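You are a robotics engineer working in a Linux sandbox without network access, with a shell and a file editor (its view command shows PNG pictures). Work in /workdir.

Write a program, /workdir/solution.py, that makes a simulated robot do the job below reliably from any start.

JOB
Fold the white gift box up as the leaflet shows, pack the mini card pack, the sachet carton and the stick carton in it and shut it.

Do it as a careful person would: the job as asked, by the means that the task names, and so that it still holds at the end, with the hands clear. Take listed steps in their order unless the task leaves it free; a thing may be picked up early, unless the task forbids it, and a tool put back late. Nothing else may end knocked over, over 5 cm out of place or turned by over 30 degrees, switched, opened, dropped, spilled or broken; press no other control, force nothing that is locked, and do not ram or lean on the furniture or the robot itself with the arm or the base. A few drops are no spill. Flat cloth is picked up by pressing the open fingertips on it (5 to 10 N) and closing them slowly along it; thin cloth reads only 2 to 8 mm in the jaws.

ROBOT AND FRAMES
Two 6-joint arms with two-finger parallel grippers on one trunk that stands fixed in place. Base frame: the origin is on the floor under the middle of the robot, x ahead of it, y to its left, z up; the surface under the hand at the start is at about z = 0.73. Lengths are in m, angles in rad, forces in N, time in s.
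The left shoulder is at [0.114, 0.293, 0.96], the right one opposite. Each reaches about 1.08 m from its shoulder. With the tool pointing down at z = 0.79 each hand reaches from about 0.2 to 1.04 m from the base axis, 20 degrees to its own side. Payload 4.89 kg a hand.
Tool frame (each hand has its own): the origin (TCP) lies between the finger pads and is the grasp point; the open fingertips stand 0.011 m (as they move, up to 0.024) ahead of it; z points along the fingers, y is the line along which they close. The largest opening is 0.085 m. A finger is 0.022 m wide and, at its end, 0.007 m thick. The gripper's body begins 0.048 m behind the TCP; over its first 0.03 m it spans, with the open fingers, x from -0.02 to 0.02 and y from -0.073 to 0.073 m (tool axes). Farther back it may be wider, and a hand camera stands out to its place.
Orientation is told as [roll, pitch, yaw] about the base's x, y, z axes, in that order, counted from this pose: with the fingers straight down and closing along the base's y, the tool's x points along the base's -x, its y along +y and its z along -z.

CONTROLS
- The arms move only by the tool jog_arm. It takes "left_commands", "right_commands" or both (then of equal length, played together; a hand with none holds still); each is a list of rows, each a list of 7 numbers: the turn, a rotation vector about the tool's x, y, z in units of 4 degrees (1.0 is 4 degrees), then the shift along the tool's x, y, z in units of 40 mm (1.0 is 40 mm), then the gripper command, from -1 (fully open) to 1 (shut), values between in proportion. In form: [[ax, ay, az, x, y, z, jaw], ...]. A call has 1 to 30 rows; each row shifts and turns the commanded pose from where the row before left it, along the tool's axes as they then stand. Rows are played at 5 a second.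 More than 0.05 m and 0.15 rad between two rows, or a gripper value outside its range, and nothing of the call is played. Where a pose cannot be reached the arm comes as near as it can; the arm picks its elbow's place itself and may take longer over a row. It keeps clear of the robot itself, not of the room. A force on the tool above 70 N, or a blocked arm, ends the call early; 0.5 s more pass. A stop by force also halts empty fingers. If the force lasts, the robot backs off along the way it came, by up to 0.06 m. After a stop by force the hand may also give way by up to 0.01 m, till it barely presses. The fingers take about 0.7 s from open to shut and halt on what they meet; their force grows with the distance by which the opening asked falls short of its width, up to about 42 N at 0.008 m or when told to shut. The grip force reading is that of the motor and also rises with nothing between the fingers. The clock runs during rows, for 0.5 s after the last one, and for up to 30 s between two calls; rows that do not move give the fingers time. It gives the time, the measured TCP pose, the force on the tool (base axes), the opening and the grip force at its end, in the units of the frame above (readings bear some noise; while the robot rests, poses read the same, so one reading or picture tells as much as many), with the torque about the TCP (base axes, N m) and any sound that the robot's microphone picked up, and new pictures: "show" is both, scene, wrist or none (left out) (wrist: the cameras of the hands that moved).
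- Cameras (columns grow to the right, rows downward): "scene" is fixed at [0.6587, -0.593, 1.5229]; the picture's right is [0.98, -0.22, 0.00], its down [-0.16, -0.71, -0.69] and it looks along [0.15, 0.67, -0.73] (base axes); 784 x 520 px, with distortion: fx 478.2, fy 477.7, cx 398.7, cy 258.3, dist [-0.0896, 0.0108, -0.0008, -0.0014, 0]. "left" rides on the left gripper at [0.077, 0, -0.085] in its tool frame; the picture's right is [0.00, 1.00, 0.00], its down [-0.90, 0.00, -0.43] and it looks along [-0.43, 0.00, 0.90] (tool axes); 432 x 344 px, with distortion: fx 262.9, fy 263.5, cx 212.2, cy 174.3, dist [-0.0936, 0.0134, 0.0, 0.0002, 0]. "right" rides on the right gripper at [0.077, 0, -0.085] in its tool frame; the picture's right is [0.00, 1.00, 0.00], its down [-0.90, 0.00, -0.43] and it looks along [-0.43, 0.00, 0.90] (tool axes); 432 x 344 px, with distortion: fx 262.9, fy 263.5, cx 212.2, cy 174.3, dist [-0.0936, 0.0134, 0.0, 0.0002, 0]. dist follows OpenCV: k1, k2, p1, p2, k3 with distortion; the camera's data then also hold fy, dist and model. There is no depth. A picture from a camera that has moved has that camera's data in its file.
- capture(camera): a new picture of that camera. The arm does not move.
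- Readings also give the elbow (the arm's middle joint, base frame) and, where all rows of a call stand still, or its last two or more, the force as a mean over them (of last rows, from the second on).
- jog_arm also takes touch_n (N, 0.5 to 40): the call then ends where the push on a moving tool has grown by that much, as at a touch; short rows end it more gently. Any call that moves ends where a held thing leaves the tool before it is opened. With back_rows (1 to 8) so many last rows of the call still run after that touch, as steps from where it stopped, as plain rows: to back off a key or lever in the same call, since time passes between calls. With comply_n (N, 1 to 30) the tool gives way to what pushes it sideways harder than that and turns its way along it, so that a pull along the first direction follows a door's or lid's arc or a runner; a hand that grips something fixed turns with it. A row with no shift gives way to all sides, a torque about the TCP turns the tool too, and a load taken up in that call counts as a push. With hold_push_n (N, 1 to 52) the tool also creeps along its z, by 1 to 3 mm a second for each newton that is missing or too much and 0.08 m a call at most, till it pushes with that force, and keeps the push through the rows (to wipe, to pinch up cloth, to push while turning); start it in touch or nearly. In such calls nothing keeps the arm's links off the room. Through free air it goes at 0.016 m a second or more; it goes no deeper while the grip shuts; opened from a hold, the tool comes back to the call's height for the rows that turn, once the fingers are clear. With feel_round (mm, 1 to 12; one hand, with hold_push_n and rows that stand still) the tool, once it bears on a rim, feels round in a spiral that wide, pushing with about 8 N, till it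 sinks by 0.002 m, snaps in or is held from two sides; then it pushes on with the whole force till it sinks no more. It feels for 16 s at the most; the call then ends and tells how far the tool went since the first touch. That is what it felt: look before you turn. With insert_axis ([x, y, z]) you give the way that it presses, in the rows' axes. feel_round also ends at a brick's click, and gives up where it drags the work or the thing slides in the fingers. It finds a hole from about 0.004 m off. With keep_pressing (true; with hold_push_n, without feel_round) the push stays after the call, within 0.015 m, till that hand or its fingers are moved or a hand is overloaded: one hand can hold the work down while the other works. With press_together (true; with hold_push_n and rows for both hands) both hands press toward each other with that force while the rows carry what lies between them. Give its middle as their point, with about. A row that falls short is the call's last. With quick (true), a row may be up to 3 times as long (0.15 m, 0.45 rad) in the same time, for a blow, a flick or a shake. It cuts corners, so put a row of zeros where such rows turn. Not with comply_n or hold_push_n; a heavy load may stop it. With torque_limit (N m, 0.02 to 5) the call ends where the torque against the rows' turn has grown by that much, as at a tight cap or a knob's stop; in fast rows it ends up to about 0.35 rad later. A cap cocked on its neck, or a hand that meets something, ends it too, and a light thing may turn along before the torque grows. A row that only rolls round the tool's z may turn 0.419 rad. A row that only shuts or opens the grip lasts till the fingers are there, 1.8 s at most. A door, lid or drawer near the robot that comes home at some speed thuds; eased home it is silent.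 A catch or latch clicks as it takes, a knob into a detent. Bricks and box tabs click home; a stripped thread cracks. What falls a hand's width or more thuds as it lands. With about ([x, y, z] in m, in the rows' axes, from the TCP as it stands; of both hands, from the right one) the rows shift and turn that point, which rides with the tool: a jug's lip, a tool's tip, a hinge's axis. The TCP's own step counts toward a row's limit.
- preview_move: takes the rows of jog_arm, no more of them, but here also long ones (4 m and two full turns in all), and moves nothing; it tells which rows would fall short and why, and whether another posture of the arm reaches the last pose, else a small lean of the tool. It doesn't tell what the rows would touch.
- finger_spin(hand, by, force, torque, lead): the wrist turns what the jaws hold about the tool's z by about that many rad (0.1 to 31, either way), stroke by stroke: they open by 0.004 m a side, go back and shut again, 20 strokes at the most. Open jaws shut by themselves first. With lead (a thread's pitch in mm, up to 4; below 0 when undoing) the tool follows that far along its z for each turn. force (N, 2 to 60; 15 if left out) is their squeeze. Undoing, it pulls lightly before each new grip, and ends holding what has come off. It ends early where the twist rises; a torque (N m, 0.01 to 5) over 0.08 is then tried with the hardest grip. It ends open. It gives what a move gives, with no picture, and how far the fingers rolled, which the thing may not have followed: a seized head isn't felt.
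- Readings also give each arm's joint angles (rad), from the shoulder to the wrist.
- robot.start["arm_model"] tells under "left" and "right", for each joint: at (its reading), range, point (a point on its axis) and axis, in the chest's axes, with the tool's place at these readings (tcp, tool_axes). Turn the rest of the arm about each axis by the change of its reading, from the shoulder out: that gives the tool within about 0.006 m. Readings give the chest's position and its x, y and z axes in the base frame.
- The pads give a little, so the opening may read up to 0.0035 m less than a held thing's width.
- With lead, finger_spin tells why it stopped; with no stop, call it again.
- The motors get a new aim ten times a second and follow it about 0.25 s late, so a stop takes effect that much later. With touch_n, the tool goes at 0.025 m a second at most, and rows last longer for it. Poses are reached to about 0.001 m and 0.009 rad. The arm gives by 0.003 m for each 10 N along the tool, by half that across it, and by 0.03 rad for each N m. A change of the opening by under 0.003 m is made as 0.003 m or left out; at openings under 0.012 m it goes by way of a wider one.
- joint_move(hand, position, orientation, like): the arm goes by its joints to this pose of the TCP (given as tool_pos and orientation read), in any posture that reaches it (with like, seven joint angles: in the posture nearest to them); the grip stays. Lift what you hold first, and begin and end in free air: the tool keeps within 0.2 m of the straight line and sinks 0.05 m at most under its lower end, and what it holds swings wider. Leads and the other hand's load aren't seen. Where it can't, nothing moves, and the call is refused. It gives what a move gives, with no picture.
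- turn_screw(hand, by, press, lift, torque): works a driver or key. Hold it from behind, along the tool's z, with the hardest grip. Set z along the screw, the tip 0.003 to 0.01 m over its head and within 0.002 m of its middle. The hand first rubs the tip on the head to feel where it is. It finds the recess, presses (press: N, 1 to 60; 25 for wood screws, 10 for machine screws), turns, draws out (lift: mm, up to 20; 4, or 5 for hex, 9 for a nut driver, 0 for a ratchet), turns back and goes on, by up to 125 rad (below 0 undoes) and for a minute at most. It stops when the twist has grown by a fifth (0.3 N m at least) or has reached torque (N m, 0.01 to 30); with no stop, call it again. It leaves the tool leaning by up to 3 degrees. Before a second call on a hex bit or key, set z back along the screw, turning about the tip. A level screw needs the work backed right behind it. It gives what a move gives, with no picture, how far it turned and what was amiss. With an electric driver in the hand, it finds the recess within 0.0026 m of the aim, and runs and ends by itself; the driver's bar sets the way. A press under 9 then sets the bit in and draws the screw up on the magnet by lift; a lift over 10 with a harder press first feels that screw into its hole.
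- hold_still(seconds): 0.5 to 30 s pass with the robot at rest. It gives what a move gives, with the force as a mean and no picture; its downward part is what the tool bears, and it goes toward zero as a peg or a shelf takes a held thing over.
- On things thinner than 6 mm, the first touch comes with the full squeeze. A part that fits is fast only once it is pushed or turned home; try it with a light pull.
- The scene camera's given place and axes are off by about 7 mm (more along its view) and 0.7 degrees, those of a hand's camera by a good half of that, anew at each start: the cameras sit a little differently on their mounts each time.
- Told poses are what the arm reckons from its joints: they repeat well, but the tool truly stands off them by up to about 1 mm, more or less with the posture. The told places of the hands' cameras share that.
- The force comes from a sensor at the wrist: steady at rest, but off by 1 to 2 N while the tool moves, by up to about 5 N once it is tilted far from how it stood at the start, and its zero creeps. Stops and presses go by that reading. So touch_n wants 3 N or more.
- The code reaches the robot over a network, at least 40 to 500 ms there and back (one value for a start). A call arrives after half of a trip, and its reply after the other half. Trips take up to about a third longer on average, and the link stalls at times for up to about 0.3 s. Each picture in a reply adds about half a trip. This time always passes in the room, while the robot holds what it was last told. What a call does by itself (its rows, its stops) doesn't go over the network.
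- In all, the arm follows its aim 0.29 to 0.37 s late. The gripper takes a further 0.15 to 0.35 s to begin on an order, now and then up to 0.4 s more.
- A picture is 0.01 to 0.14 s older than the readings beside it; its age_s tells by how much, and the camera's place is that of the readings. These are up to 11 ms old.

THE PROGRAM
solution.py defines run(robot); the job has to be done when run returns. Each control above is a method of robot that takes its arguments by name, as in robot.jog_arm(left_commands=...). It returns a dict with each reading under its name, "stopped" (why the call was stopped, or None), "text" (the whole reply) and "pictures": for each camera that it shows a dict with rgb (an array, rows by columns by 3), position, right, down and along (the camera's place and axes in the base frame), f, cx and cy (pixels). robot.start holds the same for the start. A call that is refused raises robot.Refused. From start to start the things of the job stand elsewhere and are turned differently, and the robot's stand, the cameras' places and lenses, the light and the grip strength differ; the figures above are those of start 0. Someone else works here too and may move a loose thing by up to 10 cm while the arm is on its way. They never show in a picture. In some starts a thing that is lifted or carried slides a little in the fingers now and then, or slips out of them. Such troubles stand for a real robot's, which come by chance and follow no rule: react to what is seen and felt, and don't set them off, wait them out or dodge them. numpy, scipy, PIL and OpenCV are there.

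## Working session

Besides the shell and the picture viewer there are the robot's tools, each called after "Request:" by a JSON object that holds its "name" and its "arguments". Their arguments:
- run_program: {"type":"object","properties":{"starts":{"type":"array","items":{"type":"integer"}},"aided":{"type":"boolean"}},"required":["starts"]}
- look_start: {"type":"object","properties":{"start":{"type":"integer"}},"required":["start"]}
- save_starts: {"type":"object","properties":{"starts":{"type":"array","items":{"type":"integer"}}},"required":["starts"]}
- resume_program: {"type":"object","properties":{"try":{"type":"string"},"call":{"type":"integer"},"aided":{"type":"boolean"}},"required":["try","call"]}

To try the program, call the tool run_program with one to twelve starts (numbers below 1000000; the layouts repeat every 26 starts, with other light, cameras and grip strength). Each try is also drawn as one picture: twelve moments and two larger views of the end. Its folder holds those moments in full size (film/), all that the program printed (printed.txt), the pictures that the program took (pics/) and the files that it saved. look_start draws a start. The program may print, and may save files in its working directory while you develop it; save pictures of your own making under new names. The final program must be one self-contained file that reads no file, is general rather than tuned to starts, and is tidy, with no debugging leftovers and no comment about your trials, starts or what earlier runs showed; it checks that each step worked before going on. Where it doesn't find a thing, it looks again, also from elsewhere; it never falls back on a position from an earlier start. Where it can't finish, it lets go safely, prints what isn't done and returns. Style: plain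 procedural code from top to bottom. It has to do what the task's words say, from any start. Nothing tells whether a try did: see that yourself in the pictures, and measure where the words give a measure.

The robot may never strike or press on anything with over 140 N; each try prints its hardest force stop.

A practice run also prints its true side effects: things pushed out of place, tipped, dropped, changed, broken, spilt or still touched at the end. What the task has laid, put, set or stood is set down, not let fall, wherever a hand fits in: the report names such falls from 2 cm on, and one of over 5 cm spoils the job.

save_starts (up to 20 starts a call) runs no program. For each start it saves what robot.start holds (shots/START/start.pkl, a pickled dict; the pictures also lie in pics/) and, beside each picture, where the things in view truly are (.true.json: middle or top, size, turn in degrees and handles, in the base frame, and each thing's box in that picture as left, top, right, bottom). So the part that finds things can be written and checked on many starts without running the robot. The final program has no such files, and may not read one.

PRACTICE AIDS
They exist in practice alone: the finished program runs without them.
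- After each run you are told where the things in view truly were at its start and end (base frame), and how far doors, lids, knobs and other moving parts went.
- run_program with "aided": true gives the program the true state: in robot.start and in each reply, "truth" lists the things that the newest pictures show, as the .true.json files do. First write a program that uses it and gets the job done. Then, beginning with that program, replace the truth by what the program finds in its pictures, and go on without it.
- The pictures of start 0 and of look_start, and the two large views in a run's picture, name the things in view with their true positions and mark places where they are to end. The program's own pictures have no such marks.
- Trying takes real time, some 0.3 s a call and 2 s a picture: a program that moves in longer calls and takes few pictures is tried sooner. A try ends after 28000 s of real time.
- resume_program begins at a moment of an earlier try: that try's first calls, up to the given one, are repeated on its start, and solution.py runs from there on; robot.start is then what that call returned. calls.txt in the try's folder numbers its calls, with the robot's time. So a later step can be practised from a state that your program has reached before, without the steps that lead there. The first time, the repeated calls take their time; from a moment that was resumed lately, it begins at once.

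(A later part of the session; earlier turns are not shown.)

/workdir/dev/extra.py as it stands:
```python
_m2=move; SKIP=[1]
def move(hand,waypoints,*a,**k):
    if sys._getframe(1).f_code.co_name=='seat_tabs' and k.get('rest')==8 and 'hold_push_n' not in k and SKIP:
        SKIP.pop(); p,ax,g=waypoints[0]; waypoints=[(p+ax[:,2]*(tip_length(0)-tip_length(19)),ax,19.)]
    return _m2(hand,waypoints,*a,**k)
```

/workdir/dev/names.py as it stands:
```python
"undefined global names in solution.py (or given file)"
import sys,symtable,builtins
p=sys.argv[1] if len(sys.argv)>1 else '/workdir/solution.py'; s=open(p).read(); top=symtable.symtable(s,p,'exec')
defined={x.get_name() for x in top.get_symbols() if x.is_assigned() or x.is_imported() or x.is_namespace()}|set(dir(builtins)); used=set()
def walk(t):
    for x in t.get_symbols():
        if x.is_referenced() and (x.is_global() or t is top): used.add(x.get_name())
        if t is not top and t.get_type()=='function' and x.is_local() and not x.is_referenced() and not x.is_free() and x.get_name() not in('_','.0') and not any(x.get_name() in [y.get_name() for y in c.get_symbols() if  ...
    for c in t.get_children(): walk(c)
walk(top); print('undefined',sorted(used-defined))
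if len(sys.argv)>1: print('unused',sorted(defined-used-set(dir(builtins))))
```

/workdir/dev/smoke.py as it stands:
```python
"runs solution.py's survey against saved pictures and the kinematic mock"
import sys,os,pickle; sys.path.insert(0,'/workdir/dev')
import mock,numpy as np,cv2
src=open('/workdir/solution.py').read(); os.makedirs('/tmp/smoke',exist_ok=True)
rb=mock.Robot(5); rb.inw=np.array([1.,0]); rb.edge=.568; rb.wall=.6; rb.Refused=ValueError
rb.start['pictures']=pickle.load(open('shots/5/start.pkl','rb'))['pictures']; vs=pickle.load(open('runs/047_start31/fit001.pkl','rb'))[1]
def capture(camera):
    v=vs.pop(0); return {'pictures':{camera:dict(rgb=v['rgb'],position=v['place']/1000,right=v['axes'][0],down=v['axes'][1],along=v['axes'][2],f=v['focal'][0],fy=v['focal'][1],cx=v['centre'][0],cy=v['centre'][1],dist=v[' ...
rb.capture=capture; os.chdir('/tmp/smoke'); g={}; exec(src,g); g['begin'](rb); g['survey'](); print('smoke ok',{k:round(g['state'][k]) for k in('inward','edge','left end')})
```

```bash
cd /workdir && cat dev/p_pack.py dev/p_lid.py dev/p_run.py
```

```text
# ---------------------------------------------------------------- packing

def item_camera(hand, middle, yaw, period=180.0):
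    """Of the headings along an item, the one nearest to the shoulder, in the box frame."""
    toward = heading(ARM_BASE[hand] - middle)
    return toward + wrap(yaw - toward, period) - state["box"]["yaw"]


def rough_place(hand, name):
    """Where an item's colour shows in a wide view, from the fixed camera or else from the hand."""
    for outlook in (None, (-150, -260), (0, 0), (-260, -60)):
        view = look(hand, *outlook, shoulder_side(hand), 300) if outlook else snap("scene")
        found = find_item(view, name, box_origin(), 700)
        if found and found[2] < 16:
            return found[0]
    raise Unfinished(f"the {name} was not found")


def spot_item(hand, name, middle):
    """Middle and heading of an item, measured from close above it; `middle` is where it was last seen."""
    fits, height = [], 170
    for swing in (0, 0, 0, 35, 35, -35, -35, 0):
        found = find_item(look(hand, *to_box(middle)[:2], shoulder_side(hand) + swing, height), name, middle, 130)
        if not found or found[2] > 16:
            middle, height = rough_place(hand, name), 170
            continue
        beyond = stretch(hand, found[0]) > GRASP_REACH
        if beyond or (height < 170 and np.linalg.norm(found[0] - middle) < 12):
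            fits.append(found)
            if found[2] < 2.5:
                break
        middle, height = found[0], 150 if beyond else 100
    if not fits:
        raise Unfinished(f"the {name} could not be measured")
    return min(fits, key=lambda one: one[2])[:2]


def needed_pull(hand, name, middle):
    """The way, in the box frame, that an item has to come before the hand can grasp it."""
    inward = (ARM_BASE[hand] - middle) * (1, 1, 0) / stretch(hand, middle)
    too_far = max(0.0, stretch(hand, middle) - GRASP_REACH)
    too_left = max(0.0, 3.5 * (wall_lean(hand, to_box(middle), attitude()) - 470 / SIZES[name][1]))
    return (too_far * inward + too_left * table_side()[1]) @ box_axes()


def draw_nearer(hand, name, middle, yaw):
    """Hook a fingertip behind an item that lies too far off to grasp, and draw it closer."""
    way = needed_pull(hand, name, middle)
    side = heading(way) + wrap(yaw - state["box"]["yaw"] - heading(way), 90.0)
    toward = heading(ARM_BASE[hand] - middle) - state["box"]["yaw"]
    half = (corners_of(name, yaw) @ box_axes() @ unit(side)).max()
    lean = np.clip((stretch(hand, middle) + half - 870) / 4.6, 0, 42)
    axes = attitude(toward + wrap(side + 90 - toward, 180.0), toward, lean)
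    axes = off_wall(hand, to_box(middle) - (half + 18) * unit(side), axes) @ axes
    start = to_box(middle) - (half + bulge(axes, unit(side)) + 9) * unit(side) + (7 + bulge(axes, Z)) * Z
    pull = 9 + (np.linalg.norm(way) + 10) / np.cos(np.radians(heading(way) - side))
    go_over(hand, start + 25 * Z, axes, height=90)
    move(hand, [at(start, axes)], step=5, touch_n=6)
    move(hand, [shifted(hand, pull * unit(side))], step=10, touch_n=15)
    move(hand, [shifted(hand, 8 * (Z - unit(side)))])
    travel(hand, [rise(hand, 60)])
    note("drawn", hand, None)


def grasp(hand, name, middle, yaw, across, offset):
    """Take an item across its length (0) or width (1), `offset` from its middle; tells whether it is in the fingers."""
    size = SIZES[name][across]
    toward = heading(ARM_BASE[hand] - middle) - state["box"]["yaw"]
    lean = max(0.0, (stretch(hand, middle) - 905) / 4.6)
    axes = attitude(item_camera(hand, middle, yaw + 90 - 90 * across), toward, lean)
    axes = off_wall(hand, to_box(middle), axes) @ axes
    height = 7.5 + bulge(axes, Z) + 0.3 * size * abs(axes[2, 1])
    place, axes, _ = at(to_box(middle) + offset * unit(heading(axes[:, 0])) + height * Z, axes, size)
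    gap = min(85.0, size + 14)
    travel(hand, [(place + 85 * Z, axes, gap)])
    if not move(hand, [(place, axes, gap)], step=5, touch_n=6):
        place = state[hand][0] + 1.5 * Z
        if tip(hand)[2] > ITEM_TOP - 2:
            return False
    move(hand, [(place, axes, size - 5)], rest=4)
    note("grasp", hand, None)
    return abs(opening(hand) - size + 0.5) < 2.5


def carry(hand, place, axes):
    """Carry the held item above the box's walls and lower it onto a place; tells whether it got down."""
    gap = state[hand + "_gap"]
    if not move(hand, [rise(hand, 78), (place + 73 * Z, axes, gap)], step=25, rest=1, carrying=True):
        return False
    for _ in range(2):
        move(hand, [(place - 2 * Z, axes, gap)], step=4, carrying=True, touch_n=6)
        if measured(hand)[0][2] < place[2] + 8:
            break
    return measured(hand)[0][2] < place[2] + 8 + ITEM_HEIGHT


def put_in(hand, name, across, offset):
    """Set the held item down in the box, or else back where it lay. Held by its ends, it has to stay off the sides."""
    place, axes = state[hand]
    camera = item_camera(hand, box_origin(), state["box"]["yaw"] + 90 - 90 * across)
    level = attitude(camera, camera, -np.degrees(np.arcsin(axes[2, 0])))
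    x, y = SLOTS[name]
    point = (x if across else np.clip(x, -18, 18), y, 7.0 + bulge(level, Z)) + offset * unit(camera)
    if not carry(hand, *at(point, level, SIZES[name][across])[:2]):
        carry(hand, place, axes)
        raise Unfinished(f"something is in the way of the {name}")
    note("set", hand, None)


def is_packed(name, middle, yaw, slack):
    """Within `slack` of its place in the box, and clear of where the wings and the flap come down."""
    x, y, _ = to_box(middle + corners_of(name, yaw)).T
    astray = np.abs(np.column_stack([x, y]) - SLOTS[name]) - np.divide(SIZES[name], 2)
    return astray.max() < slack and np.abs(x).max() < 90 and -66 < y.min() and y.max() < 78


def pack_items(hand, places):
    tries = dict.fromkeys(SIZES, 0)

    def turn_of(name):
        """First one that lies astray in the box; last one that would have to be drawn past the others."""
        outside = np.any(np.abs(to_box(places[name])[:2]) > (SIDE_X, WALL_Y))
        return outside, tries[name] // 5, np.linalg.norm(needed_pull(hand, name, places[name])), tries[name]

    for _ in range(30):
        name = min(tries, key=turn_of)
        locate(y=20, hand=hand)
        places[name], yaw = spot_item(hand, name, places[name])
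        if is_packed(name, places[name], yaw, 9 if tries[name] < 5 else 200):
            del tries[name]
            if not tries:
                return
        elif name == min(tries, key=turn_of):
            try:
                if needed_pull(hand, name, places[name]).any():
                    draw_nearer(hand, name, places[name], yaw)
                else:
                    grips = [grip for grip in GRIPS if SIZES[name][grip[0]] < 82]
                    grip = grips[tries[name] % len(grips)]
                    tries[name] += 1
                    if not grasp(hand, name, places[name], yaw, *grip):
                        raise Unfinished(f"the {name} is not in the fingers")
                    put_in(hand, name, *grip)
            except Unfinished as trouble:
                print("Trouble:", trouble)
            places[name] = to_world(tip(hand) * (1, 1, 0))
            move(hand, [shifted(hand, 0 * Z, min(85.0, state[hand + "_gap"] + 13))], rest=3)
    raise Unfinished("not packed: " + ", ".join(tries))


def pack():
    places = {name: rough_place("right", name) for name in SIZES}
    hand = min(ARM_BASE, key=lambda name: stretch(name, places["mini card pack"]) + stretch(name, box_origin()))
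    stow("left" if hand == "right" else "right")
    if hand == "left":
        views = [look(hand, 0, 20, camera, height) for camera, height in ((0, 230), (-70, 150))]
        state["box"] = fit(views, state["box"], mount_doubts(hand))
        learn_white(views[0])
        note("survey", None, views)
    pack_items(hand, places)
    if hand == "left":
        stow(hand)
# ---------------------------------------------------------------- the lid

def fold_flap(attempt):
    """The flap is left springy: its rubbing on the front wall is what keeps the lid shut."""
    travel("right", [rise("right"), at((-15, 350, 130), attitude(0))])
    pin("left", 25, 178, leaning_left(36, -50))
    fold_from_table("flap", np.array([-10, FLAP_Y, HALF]), Y, FLAP, attitude(0, -90, 2), 136 + 5 * attempt)


def fold_far_wing(attempt):
    travel("right", [rise("right"), at((-160, 240, 130), attitude(90))])
    pin("left", 25, 178, leaning_left(36, -50))
    fold_from_table("far wing", np.array([-WING_X, 228, HALF]), -X, WING, attitude(90, 0, 2), 163 + 5 * attempt)


def fold_near_wing(attempt):
    pin("right", -40, 205, attitude(90, 150, 8))
    fold_from_below(np.array([WING_X, 222, HALF]), WING, attitude(-62, -62, 46), 167 + 5 * attempt)


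def raise_lid(attempt):
    """Tilt the back wall up from below, so that a finger can later get behind the lid."""
    slide_box(5)
    pin("right", -20, 20, attitude(175, 180, 6), 28)
    axes = attitude(-38, -38, 58)
    hinge = np.array([90, WALL_Y, HALF])
    points = []
    for angle in np.radians(np.arange(0, 65, 4)):
        radial, ahead = np.cos(angle) * Y + np.sin(angle) * Z, np.cos(angle) * Z - np.sin(angle) * Y
        points.append(hinge + 112 * radial - 17 * ahead)
    lift_from_below(points, axes)


def fold_lid_panels():
    place_box(EDGE_INSET, 112, state["inward"] + 180)
    carry_out(fold_flap, {"flap": (62, 94)}, y=170)
    carry_out(fold_far_wing, {"far wing": (88, 104)}, y=130)
    carry_out(fold_near_wing, {"near wing": (88, 104)}, y=130)


def lift_lid():
    carry_out(raise_lid, {"back wall": (15, 33)}, y=130)
    place_box(122, 85, state["inward"] + 180)
    state["station"] = None


def lid_frame(angle):
    """Directions along the lid and out of its top, with the lid tipped over from upright."""
    cos, sin = np.cos(np.radians(angle)), np.sin(np.radians(angle))
    return cos * Z - sin * Y, cos * Y + sin * Z


def fork(angle, radius=60.0, pitch=None):
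    """Open right hand with one finger on the lid and, unless a pitch is given, the other behind the back wall."""
    radial, normal = lid_frame(angle)
    front = np.array([45, WALL_Y, WALL + HALF]) + radius * radial + HALF * normal
    if pitch is None:
        pitch = np.degrees(np.arccos((WALL_Y + HALF - front[1]) / FORK))
    rear = turn(X, -pitch) @ Y
    return at(front + rear * FORK / 2 + normal * max(0.0, 6.5 * rear @ normal), attitude(0, 90, pitch), FORK)


def on_flap(angle, slope, reach, axes):
    """Left fingertip on the flap, which hangs `slope` degrees inward of plumb, `reach` from its crease."""
    hang, outside = turn(X, slope) @ -Z, turn(X, slope) @ -Y
    crease = np.array([45, WALL_Y, WALL + HALF]) + (FLAP_Y - LID_Y) * lid_frame(angle)[0]
    corner = -11 * axes[:, 0] + 6.5 * np.sign(axes[1, 1]) * axes[:, 1]
    return at(crease + reach * hang + HALF * outside - corner, axes)


def reach_behind_lid():
    """Hold the front wall down and put a finger behind the lid's end; gives the path that stands the lid up."""
    axes = attitude(0, 90, 25)
    path = flap_path(np.array([45, WALL_Y, HALF]), Y, FLAP_Y + HALF - WALL_Y, axes, np.arange(18.0, 90.0, 4.0), 22.0)
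    points = [fingertips(waypoint) + turn(X, -25) @ Y * FORK / 2 for waypoint in path]
    for _ in range(3):
        locate(y=20)
        try:
            go_over("right", points[0] + 28 * Y, axes, FORK, height=230)
            pin("left", 70, -74, attitude(-40, -40, 45), 18, WALL + 2 * HALF)
            return [at(point, axes, FORK) for point in points]
        except Unfinished as trouble:
            print("Trouble:", trouble)
            clear_hands()
    raise Unfinished("the box could not be held to shut it")


def tip_lid_over():
    push("right", reach_behind_lid(), 25, rest=1)
    note("lift", "right")
    push("right", [fork(angle, 128, 25) for angle in np.arange(0, 51, 5)], 25, rest=1)
    note("over", "right")
    push("right", [fork(50, 60, 37)], 25, step=10)
    push("right", [fork(50)], 25, step=3, rest=1)
    note("fork", "right")


def tuck_flap():
    """While the right hand brings the lid down, the left one keeps the flap inside the front wall."""
    axes = attitude(-40, -40, 45)
    move("left", [shifted("left", 12 * Z), shifted("left", (10, -45, 20)), on_flap(62, -68, 36, axes)], step=20, rest=1)
    settle("left")
    push("right", [fork(angle) for angle in (54, 58, 63)], 25, rest=1)
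    note("fork", "right")
    push("left", [on_flap(62, slope, 36, axes) for slope in np.arange(-55, -7, 6)], 25, rest=1)
    note("flap", "left")
    for angle, slope, reach in ((66, -5, 35), (69, -3, 33), (72, -2, 28), (75, -4, 21), (78, -12, 15)):
        push("right", [fork(angle + 2)], 20, rest=1)
        push("left", [on_flap(angle, slope, reach, axes)], 20, rest=1)
        note("tuck", "left")
    move("left", [shifted("left", (0, -25, 3)), shifted("left", (40, -45, 40))], step=10, rest=1)
    note("off", "left")
    move("right", [fork(angle) for angle in (86, 90, 93.5)], step=2, rest=1, touch_n=35)
    note("down", "right")
    wait(5)


def is_shut():
    """Whether the lid lies level on the box and hides what is in it."""
    view = look("right", -45, 0, 0, 250, 15)
    model = best_fit(view, [], [{"back wall": 89.0, "lid": 92.0}])
    note("fit", None, (view, ("back wall", "lid"), model))
    items = [find_item(view, name, to_world((*SLOTS[name], 0)), 130) for name in SIZES]
    showing = any(item and item[2] < 4 for item in items)
    return not showing and model["back wall"] + model["lid"] > 175 and share_seen(view, model) > 0.7


def shut_box():
    tip_lid_over()
    tuck_flap()
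    move("right", [shifted("right", (0, 8, 15))], step=4, rest=1)
    travel("right", [rise("right", 220)])
    note("free", "right")
    clear_hands()
    if not is_shut():
        raise Unfinished("the lid does not stay shut")
# ---------------------------------------------------------------- the job

STEPS = [("finding the blank", survey), ("folding up the sides", fold_sides), ("folding in the ears", fold_ears),
         ("locking the front wall", fold_front), ("folding the wings and the flap", fold_lid_panels),
         ("raising the lid", lift_lid), ("packing the three items", pack), ("shutting the lid", shut_box)]


def begin(robot):
    state.clear()
    state.update(robot=robot, reply=robot.start, inward=0.0, station=None, white={}, clicked=False,
                 box=dict.fromkeys(["x", "y", "yaw", *PANELS], 0.0))
    for hand in ARM_BASE:
        settle(hand)
        state[hand + "_gap"] = min(85.0, opening(hand))


def withdraw(robot):
    """Let go with each hand that is still down at the work, and lift it."""
    for hand in ARM_BASE:
        try:
            settle(hand)
            if tip(hand)[2] < 125:
                if opening(hand) > state[hand + "_gap"] + 2:
                    move(hand, [shifted(hand, 0 * Z, min(85.0, opening(hand) + 10))], rest=3)
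                unpin(hand)
                move(hand, [rise(hand, 180)], step=15, touch_n=15)
        except robot.Refused as trouble:
            print(f"The {hand} hand could not be lifted:", trouble)


def run(robot):
    begin(robot)
    for number, (_, step) in enumerate(STEPS):
        try:
            step()
        except (Unfinished, robot.Refused) as trouble:
            print("Stopped:", trouble)
            print("Not done:", ", ".join(name for name, _ in STEPS[number:]))
            withdraw(robot)
            return
    print("The box is folded, packed and shut.")
```

```bash
cd /workdir && cat dev/p_see.py
```

```text
# ---------------------------------------------------------------- the box as a model

def blank_panels():
    """Each panel's parent and flat outline, counterclockwise; its crease joins the last corner to the first."""
    def across(*half):
        return [*half, *[(-x, y) for x, y in half[::-1]]]

    panels = {
        "base": (None, across((SIDE_X, -WALL_Y), (SIDE_X, WALL_Y))),
        "front wall": ("base", across((-102.5, -WALL_Y), (-102.5, -LID_Y))),
        "wall top": ("front wall", across((-98.5, -LID_Y), (-98.5, -LID_Y - STRIP))),
        "inner wall": ("wall top", across((-98.5, -LID_Y - STRIP), (-95.5, -201.6))),
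        "back wall": ("base", across((102.5, WALL_Y), (102.5, LID_Y))),
        "lid": ("back wall", across((WING_X, LID_Y), (WING_X, FLAP_Y))),
        "flap": ("lid", across((93.5, FLAP_Y), (80.5, FLAP_Y + FLAP)))}
    ear = [(157.5, EAR_Y), (157.5, 118), (147, 137.3), (104.5, 137.3), (104.5, EAR_Y)]
    wing = [(WING_X, 146), (104, 147), (116, 154), (130, 171),
            (WING_X + WING, 200), (WING_X + WING, 266), (WING_X, 285)]
    for name, sx in (("near", 1), ("far", -1)):
        side = [(SIDE_X, -EAR_Y), (SIDE_X + WALL, -EAR_Y), (SIDE_X + WALL, EAR_Y), (SIDE_X, EAR_Y)]
        panels[name + " side"] = "base", [(sx * x, y) for x, y in side[::sx]]
        panels[name + " wing"] = "lid", [(sx * x, y) for x, y in wing[::sx]]
        for end, sy in (("front", -1), ("back", 1)):
            panels[f"{name} {end} ear"] = name + " side", [(sx * x, sy * y) for x, y in ear[::sx * sy]]
    return {name: (parent, np.array([(x, y, HALF) for x, y in outline])) for name, (parent, outline) in panels.items()}


PANELS = blank_panels()
# Panels with few edges of their own are judged by those that they carry too.
WITNESSES = {"near side": ["near side", "near front ear", "near back ear"],
             "far side": ["far side", "far front ear", "far back ear"],
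             "front wall": ["front wall", "wall top", "inner wall"], "lid": ["lid", "near wing", "far wing", "flap"],
             "back wall": ["back wall", "lid", "near wing", "far wing", "flap"]}
UNMEASURED = ("wall top", "inner wall")
POSE_DOUBTS = {"x": 20.0, "y": 20.0, "yaw": 5.0}


def panel_frames(model):
    """The turn and shift that take each panel from the flat blank to its place in the base frame."""
    frames = {"base": (turn(Z, model["yaw"]), np.array([model["x"], model["y"], TABLE_Z]))}
    for name, (parent, outline) in list(PANELS.items())[1:]:
        crease = outline[0] - outline[-1]
        fold = turn(crease / np.linalg.norm(crease), model[name])
        axes, shift = frames[parent]
        frames[name] = axes @ fold, axes @ (outline[0] - fold @ outline[0]) + shift
    return frames


def first_panel(frames, eye, points):
    """Along the sight line to each point, the share of the way at which it first meets a panel."""
    first = np.full(len(points), np.inf)
    for name, (axes, shift) in frames.items():
        start, way = (eye - shift) @ axes, (points - eye) @ axes
        share = (HALF - start[2]) / np.where(np.abs(way[:, 2]) < 1e-6, 1e-6, way[:, 2])
        outline = PANELS[name][1]
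        inward = np.cross(Z, np.roll(outline, -1, 0) - outline)
        inside = ((start + share[:, None] * way) @ inward.T > np.sum(outline * inward, 1)).all(1)
        first = np.where(inside & (share > 0), np.minimum(first, share), first)
    return first


def outline_marks():
    """Points along each panel's outline: panel, flat place, way out of the panel, and whether it is on a crease."""
    marks = []
    for name, (_, outline) in PANELS.items():
        for first, second in zip(outline, np.roll(outline, -1, 0)):
            length = np.linalg.norm(second - first)
            along = (second - first) / length
            marks += [(name, first + step * along, np.cross(along, Z)) for step in np.arange(5.0, length - 3, 7.0)]
    names, spots, outward = map(np.array, zip(*marks))
    flat = dict.fromkeys(PANELS, (np.eye(3), 0 * Z))
    return names, spots, outward, first_panel(flat, 1e6 * Z, spots + 2 * outward) < 2


MARKS = outline_marks()
PANEL_OF_MARK = [list(PANELS).index(name) for name in MARKS[0]]


def place_marks(frames, names, spots):
    points = np.zeros(spots.shape)
    for name, (axes, shift) in frames.items():
        mine = names == name
        points[..., mine, :] = spots[..., mine, :] @ axes.T + shift
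    return points


def edge_marks(view, model):
    """The marks that a camera can see: on the box's silhouette, or on a brown cut edge that faces it."""
    frames, eye = panel_frames(model), camera_pose(view, model)[0]
    names, spots, outward, creased = MARKS
    sight = np.array([(eye - frames[name][1]) @ frames[name][0] for name in PANELS])[PANEL_OF_MARK] - spots
    sight /= np.linalg.norm(sight, axis=1, keepdims=True)
    cut = ~creased & (np.sum(sight * outward, 1) > 0.6)
    spots = spots + np.outer(np.sign(sight[:, 2]) * ~cut, HALF * Z)
    points = place_marks(frames, names, np.array([spots, spots + 5 * outward, spots - 4 * outward]))
    shares = first_panel(frames, eye, points.reshape(-1, 3)).reshape(3, -1)
    free = (shares.min(0) > 0.993) & (shares[1] > np.where(creased, 2, 1.04)) & (np.abs(sight[:, 2]) > 0.15)
    broadside = np.abs(np.sum(sight * np.cross(outward, Z), 1)) < 0.8
    shown = np.where(cut, shares[0] > 0.993, free) & broadside & in_sight(view, project(view, points[0], model))
    return names[shown], spots[shown], outward[shown], cut[shown]


# ---------------------------------------------------------------- seeing

def as_view(camera, picture):
    rgb = picture["rgb"].astype(np.float32)
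    shades = cv2.GaussianBlur(np.dstack([rgb[..., 2] - 0.35 * rgb[..., 0], rgb[..., 2]]), (0, 0), 0.6)
    return {"camera": camera, "rgb": rgb, "shades": shades, "white": np.percentile(shades[..., 0], 95),
            "place": 1000 * np.array(picture["position"]),
            "axes": np.array([picture["right"], picture["down"], picture["along"]]),
            "focal": np.array([picture["f"], picture["fy"]]), "centre": np.array([picture["cx"], picture["cy"]]),
            "dist": picture["dist"]}


def snap(camera):
    return as_view(camera, state["robot"].capture(camera=camera)["pictures"][camera])


def camera_pose(view, model):
    """The told place and axes of a camera, corrected by how it sits on its mount."""
    error = np.array([model.get((view["camera"], k), 0.0) for k in range(6)])
    return view["place"] + error[:3] @ view["axes"], turn(error[3:], 1) @ view["axes"]


def project(view, points, model=None):
    place, axes = camera_pose(view, model or state["box"])
    local = (points - place) @ axes.T
    depth = np.maximum(local[..., 2], 1.0)
    x, y = local[..., 0] / depth, local[..., 1] / depth
    k1, k2, p1, p2, k3 = view["dist"]
    square = x * x + y * y
    scale = 1 + square * (k1 + square * (k2 + square * k3))
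    bent = np.stack([x * scale + 2 * p1 * x * y + p2 * (square + 2 * x * x),
                     y * scale + 2 * p2 * x * y + p1 * (square + 2 * y * y)], -1)
    return np.clip(bent * view["focal"] + view["centre"], -1e4, 1e4)


def in_sight(view, pixels):
    """Inside the picture and clear of the open fingers."""
    inside = np.all((pixels > 3) & (pixels < np.array(view["rgb"].shape[1::-1]) - 4), -1)
    x, y = np.moveaxis((pixels - view["centre"]) / view["focal"], -1, 0)
    return inside & ((view["camera"] == "scene") | (y < 0.13) | (np.abs(x) < 0.28))


def sample(image, pixels):
    pixels = pixels.astype(np.float32)
    return cv2.remap(image, pixels[..., 0], pixels[..., 1], cv2.INTER_LINEAR, borderMode=cv2.BORDER_REPLICATE)


def find_edges(view, model, span):
    """Search across each visible edge of the model for the end of the white card or the dark line of a cut."""
    names, spots, outward, cut = edge_marks(view, model)
    if len(names) == 0:
        return names, spots, np.zeros((0, 2)), np.zeros((0, 2)), np.zeros(0), np.zeros(0)
    steps = np.array([0 * outward, np.cross(outward, Z), outward])
    pixels, ahead, beyond = project(view, place_marks(panel_frames(model), names, spots + steps), model)
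    along = (ahead - pixels) / (np.linalg.norm(ahead - pixels, axis=1, keepdims=True) + 1e-9)
    normal = along[:, ::-1] * (1, -1)
    normal *= np.where(np.sum((beyond - pixels) * normal, 1) < 0, -1, 1)[:, None]
    steps = np.arange(-span - 3.5, span + 3.6, 0.5)
    line = pixels[:, None] + steps[:, None] * normal[:, None]
    card, blue = np.moveaxis(sum(sample(view["shades"], line + side * along[:, None]) for side in (-2, 0, 2)) / 3, 2, 0)
    valley = np.sqrt(np.maximum(blue[:, :-12] - blue[:, 6:-6], 0) * np.maximum(blue[:, 12:] - blue[:, 6:-6], 0))
    drop, steps = np.where(cut[:, None], 0.4 * valley, card[:, 4:-8] - card[:, 8:-4]), steps[6:-6]
    best = 1 + np.argmax((drop * np.exp(-0.7 * (steps / span) ** 2))[:, 1:-1], 1)
    before, peak, after = (drop[np.arange(len(best)), best + k] for k in (-1, 0, 1))
    offset = steps[best] + 0.25 * np.clip((after - before) / np.maximum(2 * peak - before - after, 1e-6), -2, 2)
    return names, spots, pixels, normal, offset, np.clip(peak / (0.07 * view["white"]) - 0.5, 0, 1)


def agreement(view, model, panels=tuple(PANELS), slack=1.5):
    """How many edge points of the named panels the picture bears out, and how many it should show."""
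    names, _, _, _, offset, clear = find_edges(view, model, 2 * slack)
    named = np.isin(names, panels)
    return float(np.sum(named * clear * np.exp(-(offset / slack) ** 4))), int(named.sum())


def fit(views, model, doubts, spans=(12, 8, 5, 3, 2.5)):
    """Adjust the model's values named in `doubts`, each within about its doubt, to the edges seen."""
    keys, scale = list(doubts), np.array(list(doubts.values()), float)
    first = np.array([model.get(key, 0.0) for key in keys])
    change = np.zeros(len(keys))

    def changed(amounts):
        return {**model, **dict(zip(keys, first + amounts * scale))}

    for span in spans:
        slopes, misses, weights = [], [], []
        for view in views:
            names, spots, pixels, normal, offset, clear = find_edges(view, changed(change), span)
            nudged = (changed(change + 0.01 * step) for step in np.eye(len(keys)))
            shifts = [project(view, place_marks(panel_frames(other), names, spots), other) - pixels for other in nudged]
            slopes.append(100 * np.sum(shifts * normal, 2).T)
            misses.append(offset), weights.append(clear)
        slopes, misses, weights = map(np.concatenate, (slopes, misses, weights))
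        step = np.zeros(len(keys))
        for spread in np.geomspace(span, span / 5, 6):
            weighted = slopes.T * weights / (1 + ((misses - slopes @ step) / spread) ** 2) ** 2
            step = np.linalg.solve(weighted @ slopes + np.eye(len(keys)), weighted @ misses - change)
        change += step
    return changed(change)


def table_plan(view, middle, direction, half_sizes, cell, height=0.0):
    """The picture laid flat on a level plane; rows run along `direction`. Unseen cells are black."""
    rows, columns = (np.arange(-half, half + cell / 2, cell) for half in half_sizes)
    points = middle * (1, 1, 0) + rows[:, None, None] * unit(direction) + columns[:, None] * unit(direction + 90)
    points[..., 2] = TABLE_Z + height
    pixels = project(view, points)
    return sample(view["rgb"], pixels) * in_sight(view, pixels)[..., None], points


def warmth(rgb):
    """High on wood, low on card, floor and walls."""
    return (rgb[..., 0] - rgb[..., 2]) / (rgb[..., 0] + rgb[..., 2] + 10)


def search_box(view, middle, reach, yaws):
    """Where the box's outline, pale inside and wood around, matches the picture best."""
    cell, half = 4.0, 90
    rgb, points = table_plan(view, middle, 0, (reach + 300, reach + 300), cell)
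    lit = (rgb.min(2) > 0.25 * np.percentile(view["rgb"], 95)) & (np.abs(warmth(rgb)) < 0.5)
    if lit.sum() < 500:
        return state["box"]
    tone = np.clip((warmth(rgb) - np.median(warmth(rgb)[lit])) / 0.15, -1, 1) * lit
    best = -np.inf, None
    for yaw in yaws:
        shape = np.zeros((2 * half + 1, 2 * half + 1), np.uint8)
        for name, (axes, _) in (frames := panel_frames({**state["box"], "x": 0.0, "y": 0.0, "yaw": yaw})).items():
            corners = (PANELS[name][1] @ axes.T + frames[name][1])[:, 1::-1] / cell + half
            cv2.fillConvexPoly(shape, np.round(corners).astype(np.int32), 1)
        ring = cv2.dilate(shape, np.ones((9, 9), np.uint8)) - shape
        rim = shape - cv2.erode(shape, np.ones((9, 9), np.uint8))
        kernel = ring / ring.sum() - 0.7 * rim / rim.sum() - 0.3 * shape / shape.sum()
        score = cv2.filter2D(tone.astype(np.float32), -1, kernel, borderType=cv2.BORDER_CONSTANT)
        score[np.linalg.norm((points - middle)[..., :2], axis=-1) > reach] = -1
        if score.max() > best[0]:
            x, y, _ = points.reshape(-1, 3)[score.argmax()]
            best = score.max(), {**state["box"], "x": x, "y": y, "yaw": float(yaw)}
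    return best[1]


def tint_of(rgb):
    level = np.log(rgb + 6)
    return level[..., ::2] - level[..., 1:2]


def learn_white(view):
    """Take a camera's colour cast from the bare floor of the box."""
    rgb, _ = table_plan(view, box_origin(), 0, (60, 60), 4.0)
    seen = rgb[rgb.min(2) > 50]
    state["white"][view["camera"]] = np.median(tint_of(seen), 0) if len(seen) > 50 else np.zeros(2)


def coloured(view, rgb, name, palest=0.5):
    """The cells that have the hue of the named thing, with at least the share `palest` of its strength."""
    colours = np.array(list(TINTS.values()))
    along = (tint_of(rgb) - state["white"][view["camera"]]) @ colours.T / np.linalg.norm(colours, axis=1)
    mine = (along.argmax(-1) == list(TINTS).index(name)) & (along.max(-1) > palest * np.linalg.norm(TINTS[name]))
    return (mine & (rgb.max(-1) > 28)).astype(np.uint8)


def corners_of(name, yaw):
    return np.array([(sx, sy, 0) for sx in (-0.5, 0.5) for sy in (-0.5, 0.5)]) * (*SIZES[name], 0) @ turn(Z, yaw).T


def fit_item(view, name, spots):
    """Middle and heading of an item whose silhouette encloses the spots, and how badly it fits them."""
    eye = camera_pose(view, state["box"])[0]
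    ways = np.array([unit(degrees)[:2] for degrees in range(0, 360, 15)])
    extent = np.percentile(spots @ ways.T, 99.9, axis=0)
    shrink = (eye[2] - TABLE_Z - ITEM_TOP) / (eye[2] - TABLE_Z - ITEM_TOP + ITEM_HEIGHT)

    def misses(pose):
        top = corners_of(name, pose[2])[:, :2] + pose[:2]
        outline = np.vstack([top, eye[:2] + shrink * (top - eye[:2])])
        return (outline @ ways.T).max(0) - 1.5 - extent

    centre, sides, angle = cv2.minAreaRect(spots.astype(np.float32))
    result = least_squares(misses, [*centre, angle + 90 * (sides[0] < sides[1])], loss="soft_l1")
    return np.array([*result.x[:2], TABLE_Z]), result.x[2], np.abs(result.fun).mean()


def find_item(view, name, middle, reach):
    """The best fit of an item within reach of `middle`, or None. From close by it may be pale with glare."""
    cell, area = 1.0 if reach < 300 else 2.0, np.prod(SIZES[name])
    rgb, points = table_plan(view, middle, 0, (reach, reach), cell, ITEM_TOP)
    nearness = np.exp(-np.sum((points - middle)[..., :2] ** 2, -1) / (0.7 * reach) ** 2)
    fits = []
    for palest in (0.5, 0.35, 0.22) if reach < 300 else (0.5,):
        mask = coloured(view, rgb, name, palest)
        _, labels, sizes, _ = cv2.connectedComponentsWithStats(mask)
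        mask *= sizes[labels, cv2.CC_STAT_AREA] * cell ** 2 < 2.5 * area
        solid = cv2.morphologyEx(mask, cv2.MORPH_OPEN, np.ones((3, 3), np.uint8))
        _, labels = cv2.connectedComponents(cv2.dilate(solid, np.ones((int(16 / cell),) * 2, np.uint8)))
        patch = labels == np.bincount(labels[solid > 0], nearness[solid > 0], minlength=1).argmax()
        if np.sum(solid[patch]) * cell ** 2 > 0.1 * area:
            fits.append(fit_item(view, name, points[patch & (mask > 0)][:, :2]))
    found = min(fits, key=lambda one: one[2], default=None)
    note("item", None, (name, found, view))
    return found


def find_table_edge(views):
    """Heading into the table and the distance of its near edge from the robot's axis."""
    views = [view for view in views if view["camera"] != "scene"]
    middle, best = box_origin(), None
    directions = state["box"]["yaw"] + 180 + np.arange(-45.0, 45.1, 1.5)
    for cell in (4.0, 1.0):
        best = (-np.inf,)
        for direction in directions:
            strength = 0.0
            for view in views:
                rgb, points = table_plan(view, middle - 200 * unit(direction), direction, (160, 420), cell)
                seen = rgb.min(2) > 20
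                wood = np.clip(warmth(rgb) - np.percentile(warmth(view["rgb"]), 10), 0, 0.15)
                gap = max(2, int(4 / cell))
                inside = points[gap // 2:-gap // 2, 0] @ unit(direction) < view["place"] @ unit(direction)
                rises = np.maximum(wood[gap:] - wood[:-gap], 0) * seen[gap:] * seen[:-gap]
                strength = strength + inside * rises.sum(1) * cell
            if strength.max() > best[0]:
                best = strength.max(), direction, points[strength.argmax() + gap // 2, 0] @ unit(direction)
        directions = best[1] + np.arange(-1.2, 1.3, 0.2)
    note("edge", None, best)
    if best[0] < 15:
        raise Unfinished("the table's edge was not found")
    return wrap(best[1]), best[2]


def find_table_end(views):
    """How far to the left the wood reaches; a wall may stand right behind it."""
    inward, rightward = table_side()
    middle = (state["edge"] + 250) * inward + (box_origin() @ rightward - 700) * rightward
    levels = []
    for view in views:
        rgb, points = table_plan(view, middle, state["inward"] + 90, (500, 230), 4.0)
        levels.append([np.percentile(row[seen], 75) if seen.sum() > 30 else np.nan
                       for row, seen in zip(warmth(rgb), rgb.min(2) > 20)])
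    level = np.fmax.reduce(levels)
    drops = level[:-4] - np.fmax.accumulate(level[::-1])[::-1][4:]
    return -points[np.argmax(np.nan_to_num(drops, nan=0.04)) + 2, 0] @ rightward


def find_tray(views):
    """Points of the tray, as far as the pictures show it near the box."""
    found = []
    for view in views:
        rgb, points = table_plan(view, box_origin(), 0, (520, 520), 4.0, 8.0)
        mask = cv2.morphologyEx(coloured(view, rgb, "tray"), cv2.MORPH_OPEN, np.ones((3, 3), np.uint8))
        found.append(points[mask > 0])
    return np.unique(np.concatenate(found), axis=0)


def look(hand, x, y, camera=0.0, height=230.0, lean=0.0):
    """Take a hand's picture from over a point of the box frame, or from as near to it as the arm reaches."""
    axes = attitude(camera, camera + 180, lean)
    wrist = to_world((x, y, 0) - 253 * axes[:, 2])
    excess = max(0.0, 1 - np.interp(height, [130, 300], [890, 825]) / stretch(hand, wrist))
    foot = (x, y, 0) + excess * (ARM_BASE[hand] - wrist) @ box_axes() * (1, 1, 0)
    aside = off_wall(hand, foot, axes)
    go_over(hand, foot + height * aside @ Z, aside @ axes, 85)
    return snap(hand)


def mount_doubts(camera):
    share = 2.0 if camera == "scene" else 1.0
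    return {(camera, k): share * (4.0 if k < 3 else 0.5) for k in range(6)}


def share_seen(view, model):
    found, expected = agreement(view, model)
    return found / max(expected, 50)


def working_yaw():
    """Square to the table's edge, or with the lid turned away where it would come too near the right shoulder."""
    room = state["edge"] - ARM_BASE["right"] @ table_side()[0]
    return state["inward"] + 180 + np.interp(room, [280, 420], [16, 0])


def near_tray(origin, yaw):
    """Whether the box, folded as far as it is, would come near the tray at this place."""
    frames = panel_frames({**state["box"], "x": origin[0], "y": origin[1], "yaw": yaw})
    corners = np.vstack([PANELS[name][1] @ axes.T + shift for name, (axes, shift) in frames.items()])
    hull = cv2.convexHull(corners[:, :2].astype(np.float32))
    return sum(cv2.pointPolygonTest(hull, (x, y), True) > -18 for x, y, _ in state["tray"]) > 3


def choose_station(inset, leftward, yaw):
    """A place `inset` from the table's edge that both arms reach well and where the box stays clear of the tray."""
    inward, rightward = table_side()
    best = max(np.interp(state["inward"], [-45, 0], [-150, 120]), ELBOW_ROOM - state["left end"]) - leftward
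    for along in best + np.arange(0, 300, 8.0):
        station = (state["edge"] + inset) * inward + along * rightward + TABLE_Z * Z
        if not near_tray(station, yaw) and not near_tray(0.7 * station + 0.3 * box_origin(), state["box"]["yaw"]):
            break
    note("station", None, [inset, along])
    return station


def survey():
    """Find the blank, the table's edge and the tray, and learn how the cameras sit on their mounts."""
    views = [as_view(camera, state["reply"]["pictures"][camera]) for camera in ("scene", "right")]
    for attempt in range(3):
        guesses = [fit([view], search_box(view, 650 * X, 800, range(0, 360, 5)),
                       {**POSE_DOUBTS, **mount_doubts(view["camera"])}) for view in views]
        shares = [share_seen(view, guess) for view, guess in zip(views, guesses)]
        note("first", None, shares)
        if max(shares) > 0.55:
            break
        place = np.array([560.0, -420.0 * attempt, TABLE_Z + 380])
        travel("right", [(place, attitude(180 - 25 * attempt), 85)])
        views = [snap("scene"), snap("right")]
    else:
        raise Unfinished("the blank was not found")
    state["box"].update({key: guesses[np.argmax(shares)][key] for key in POSE_DOUBTS})
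    overview = views[0]
    for attempt in range(2):
        side = shoulder_side("right")
        views = [look("right", 40, 215, side - 100, 200), look("right", 60, 70, side - 20),
                 look("right", 50, -110, side + 70, 200), snap("scene")]
        state["box"] = search_box(views[1], box_origin(), 130, state["box"]["yaw"] + np.arange(-30, 31, 3))
        doubts = {**POSE_DOUBTS, **mount_doubts("right"), **mount_doubts("scene")}
        state["box"] = fit(views, state["box"], doubts, (14, 12, 8, 5, 3, 2.5))
        note("survey", None, views)
        if min(share_seen(view, state["box"]) for view in views[:3]) > 0.6:
            break
    else:
        raise Unfinished("the blank could not be measured")
    learn_white(views[1])
    learn_white(overview)
    state["inward"], state["edge"] = find_table_edge(views)
    state["left end"] = find_table_end([overview, views[-1]])
    note("end", None, [state["left end"]])
    state["tray"] = find_tray(views)


def merit(view, model, panels=tuple(PANELS), slack=1.5):
    found, expected = agreement(view, model, panels, slack)
    return 1.5 * found - 0.5 * expected


def fit_folds(view, model, panels):
    """Fit the box's place and its folds; the named panels may stand at any angle."""
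    model = fit([view], model, POSE_DOUBTS)
    for name in (name for name in panels if name not in UNMEASURED):
        scores = {angle: merit(view, {**model, name: angle}, WITNESSES.get(name, [name]), 2.0)
                  - 0.02 * abs(angle - model[name])
                  for angle in np.arange(-51.0 if name.endswith(" ear") else 0.0, 118.0, 3.0)}
        model = fit([view], {**model, name: max(scores, key=scores.get)}, {name: 4.0}, (3, 2.5))
    folds = {name: 4.0 for name in PANELS if abs(model[name]) > 3 and name not in UNMEASURED}
    return fit([view], model, {**POSE_DOUBTS, **folds}, (6, 4, 3, 2.5))


def best_fit(view, panels, guesses):
    """Fit the box from each guess at its folds; the first guess is the likeliest."""
    models = [fit_folds(view, {**state["box"], **guess}, panels) for guess in guesses]
    model = max(models, key=lambda one: merit(view, one) + 8 * (one is models[0]))
    if share_seen(view, model) > 0.65:
        return model
    found = search_box(view, box_origin(), 160, state["box"]["yaw"] + np.arange(-45, 46, 3))
    models = [model] + [fit_folds(view, {**found, **guess}, panels) for guess in guesses]
    return max(models, key=lambda one: share_seen(view, one))


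def locate(*panels, y=60.0, hand="right", guesses=({},)):
    """Measure where the box is and how its panels stand, from elsewhere too if need be."""
    for x, side, camera in ((-45, 0, 0), (-10, -40, 60), (-20, 30, -40)):
        view = look(hand, x, y + side, camera, 250, 15)
        model = best_fit(view, panels, guesses)
        note("fit", None, (view, panels, model))
        if share_seen(view, model) > 0.55:
            state["box"] = model
            return
    raise Unfinished("the box was not found again")
```

```bash
cd /workdir && rm -f dev/extra.py && dev/final && python dev/names.py solution.py | head -20; python dev/smoke.py | tail -5; grep -n "truth\|open(\|imwrite\|pickle" solution.py; mkdir -p bak/final1 && cp dev/p_*.py solution.py bak/final1/
```

```text
1410 lines; longest 120
unused local outline_marks name
unused local outline_marks along
unused local camera_pose model
unused local fit names
unused local fit spots
unused local fit pixels
unused local mount_doubts share
unused local best_fit panels
unused local best_fit found
unused local lock_front attempt
unused local raise_lid attempt
undefined []
unused ['run']
smoke ok {'inward': 0, 'edge': 569, 'left end': 594}
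```

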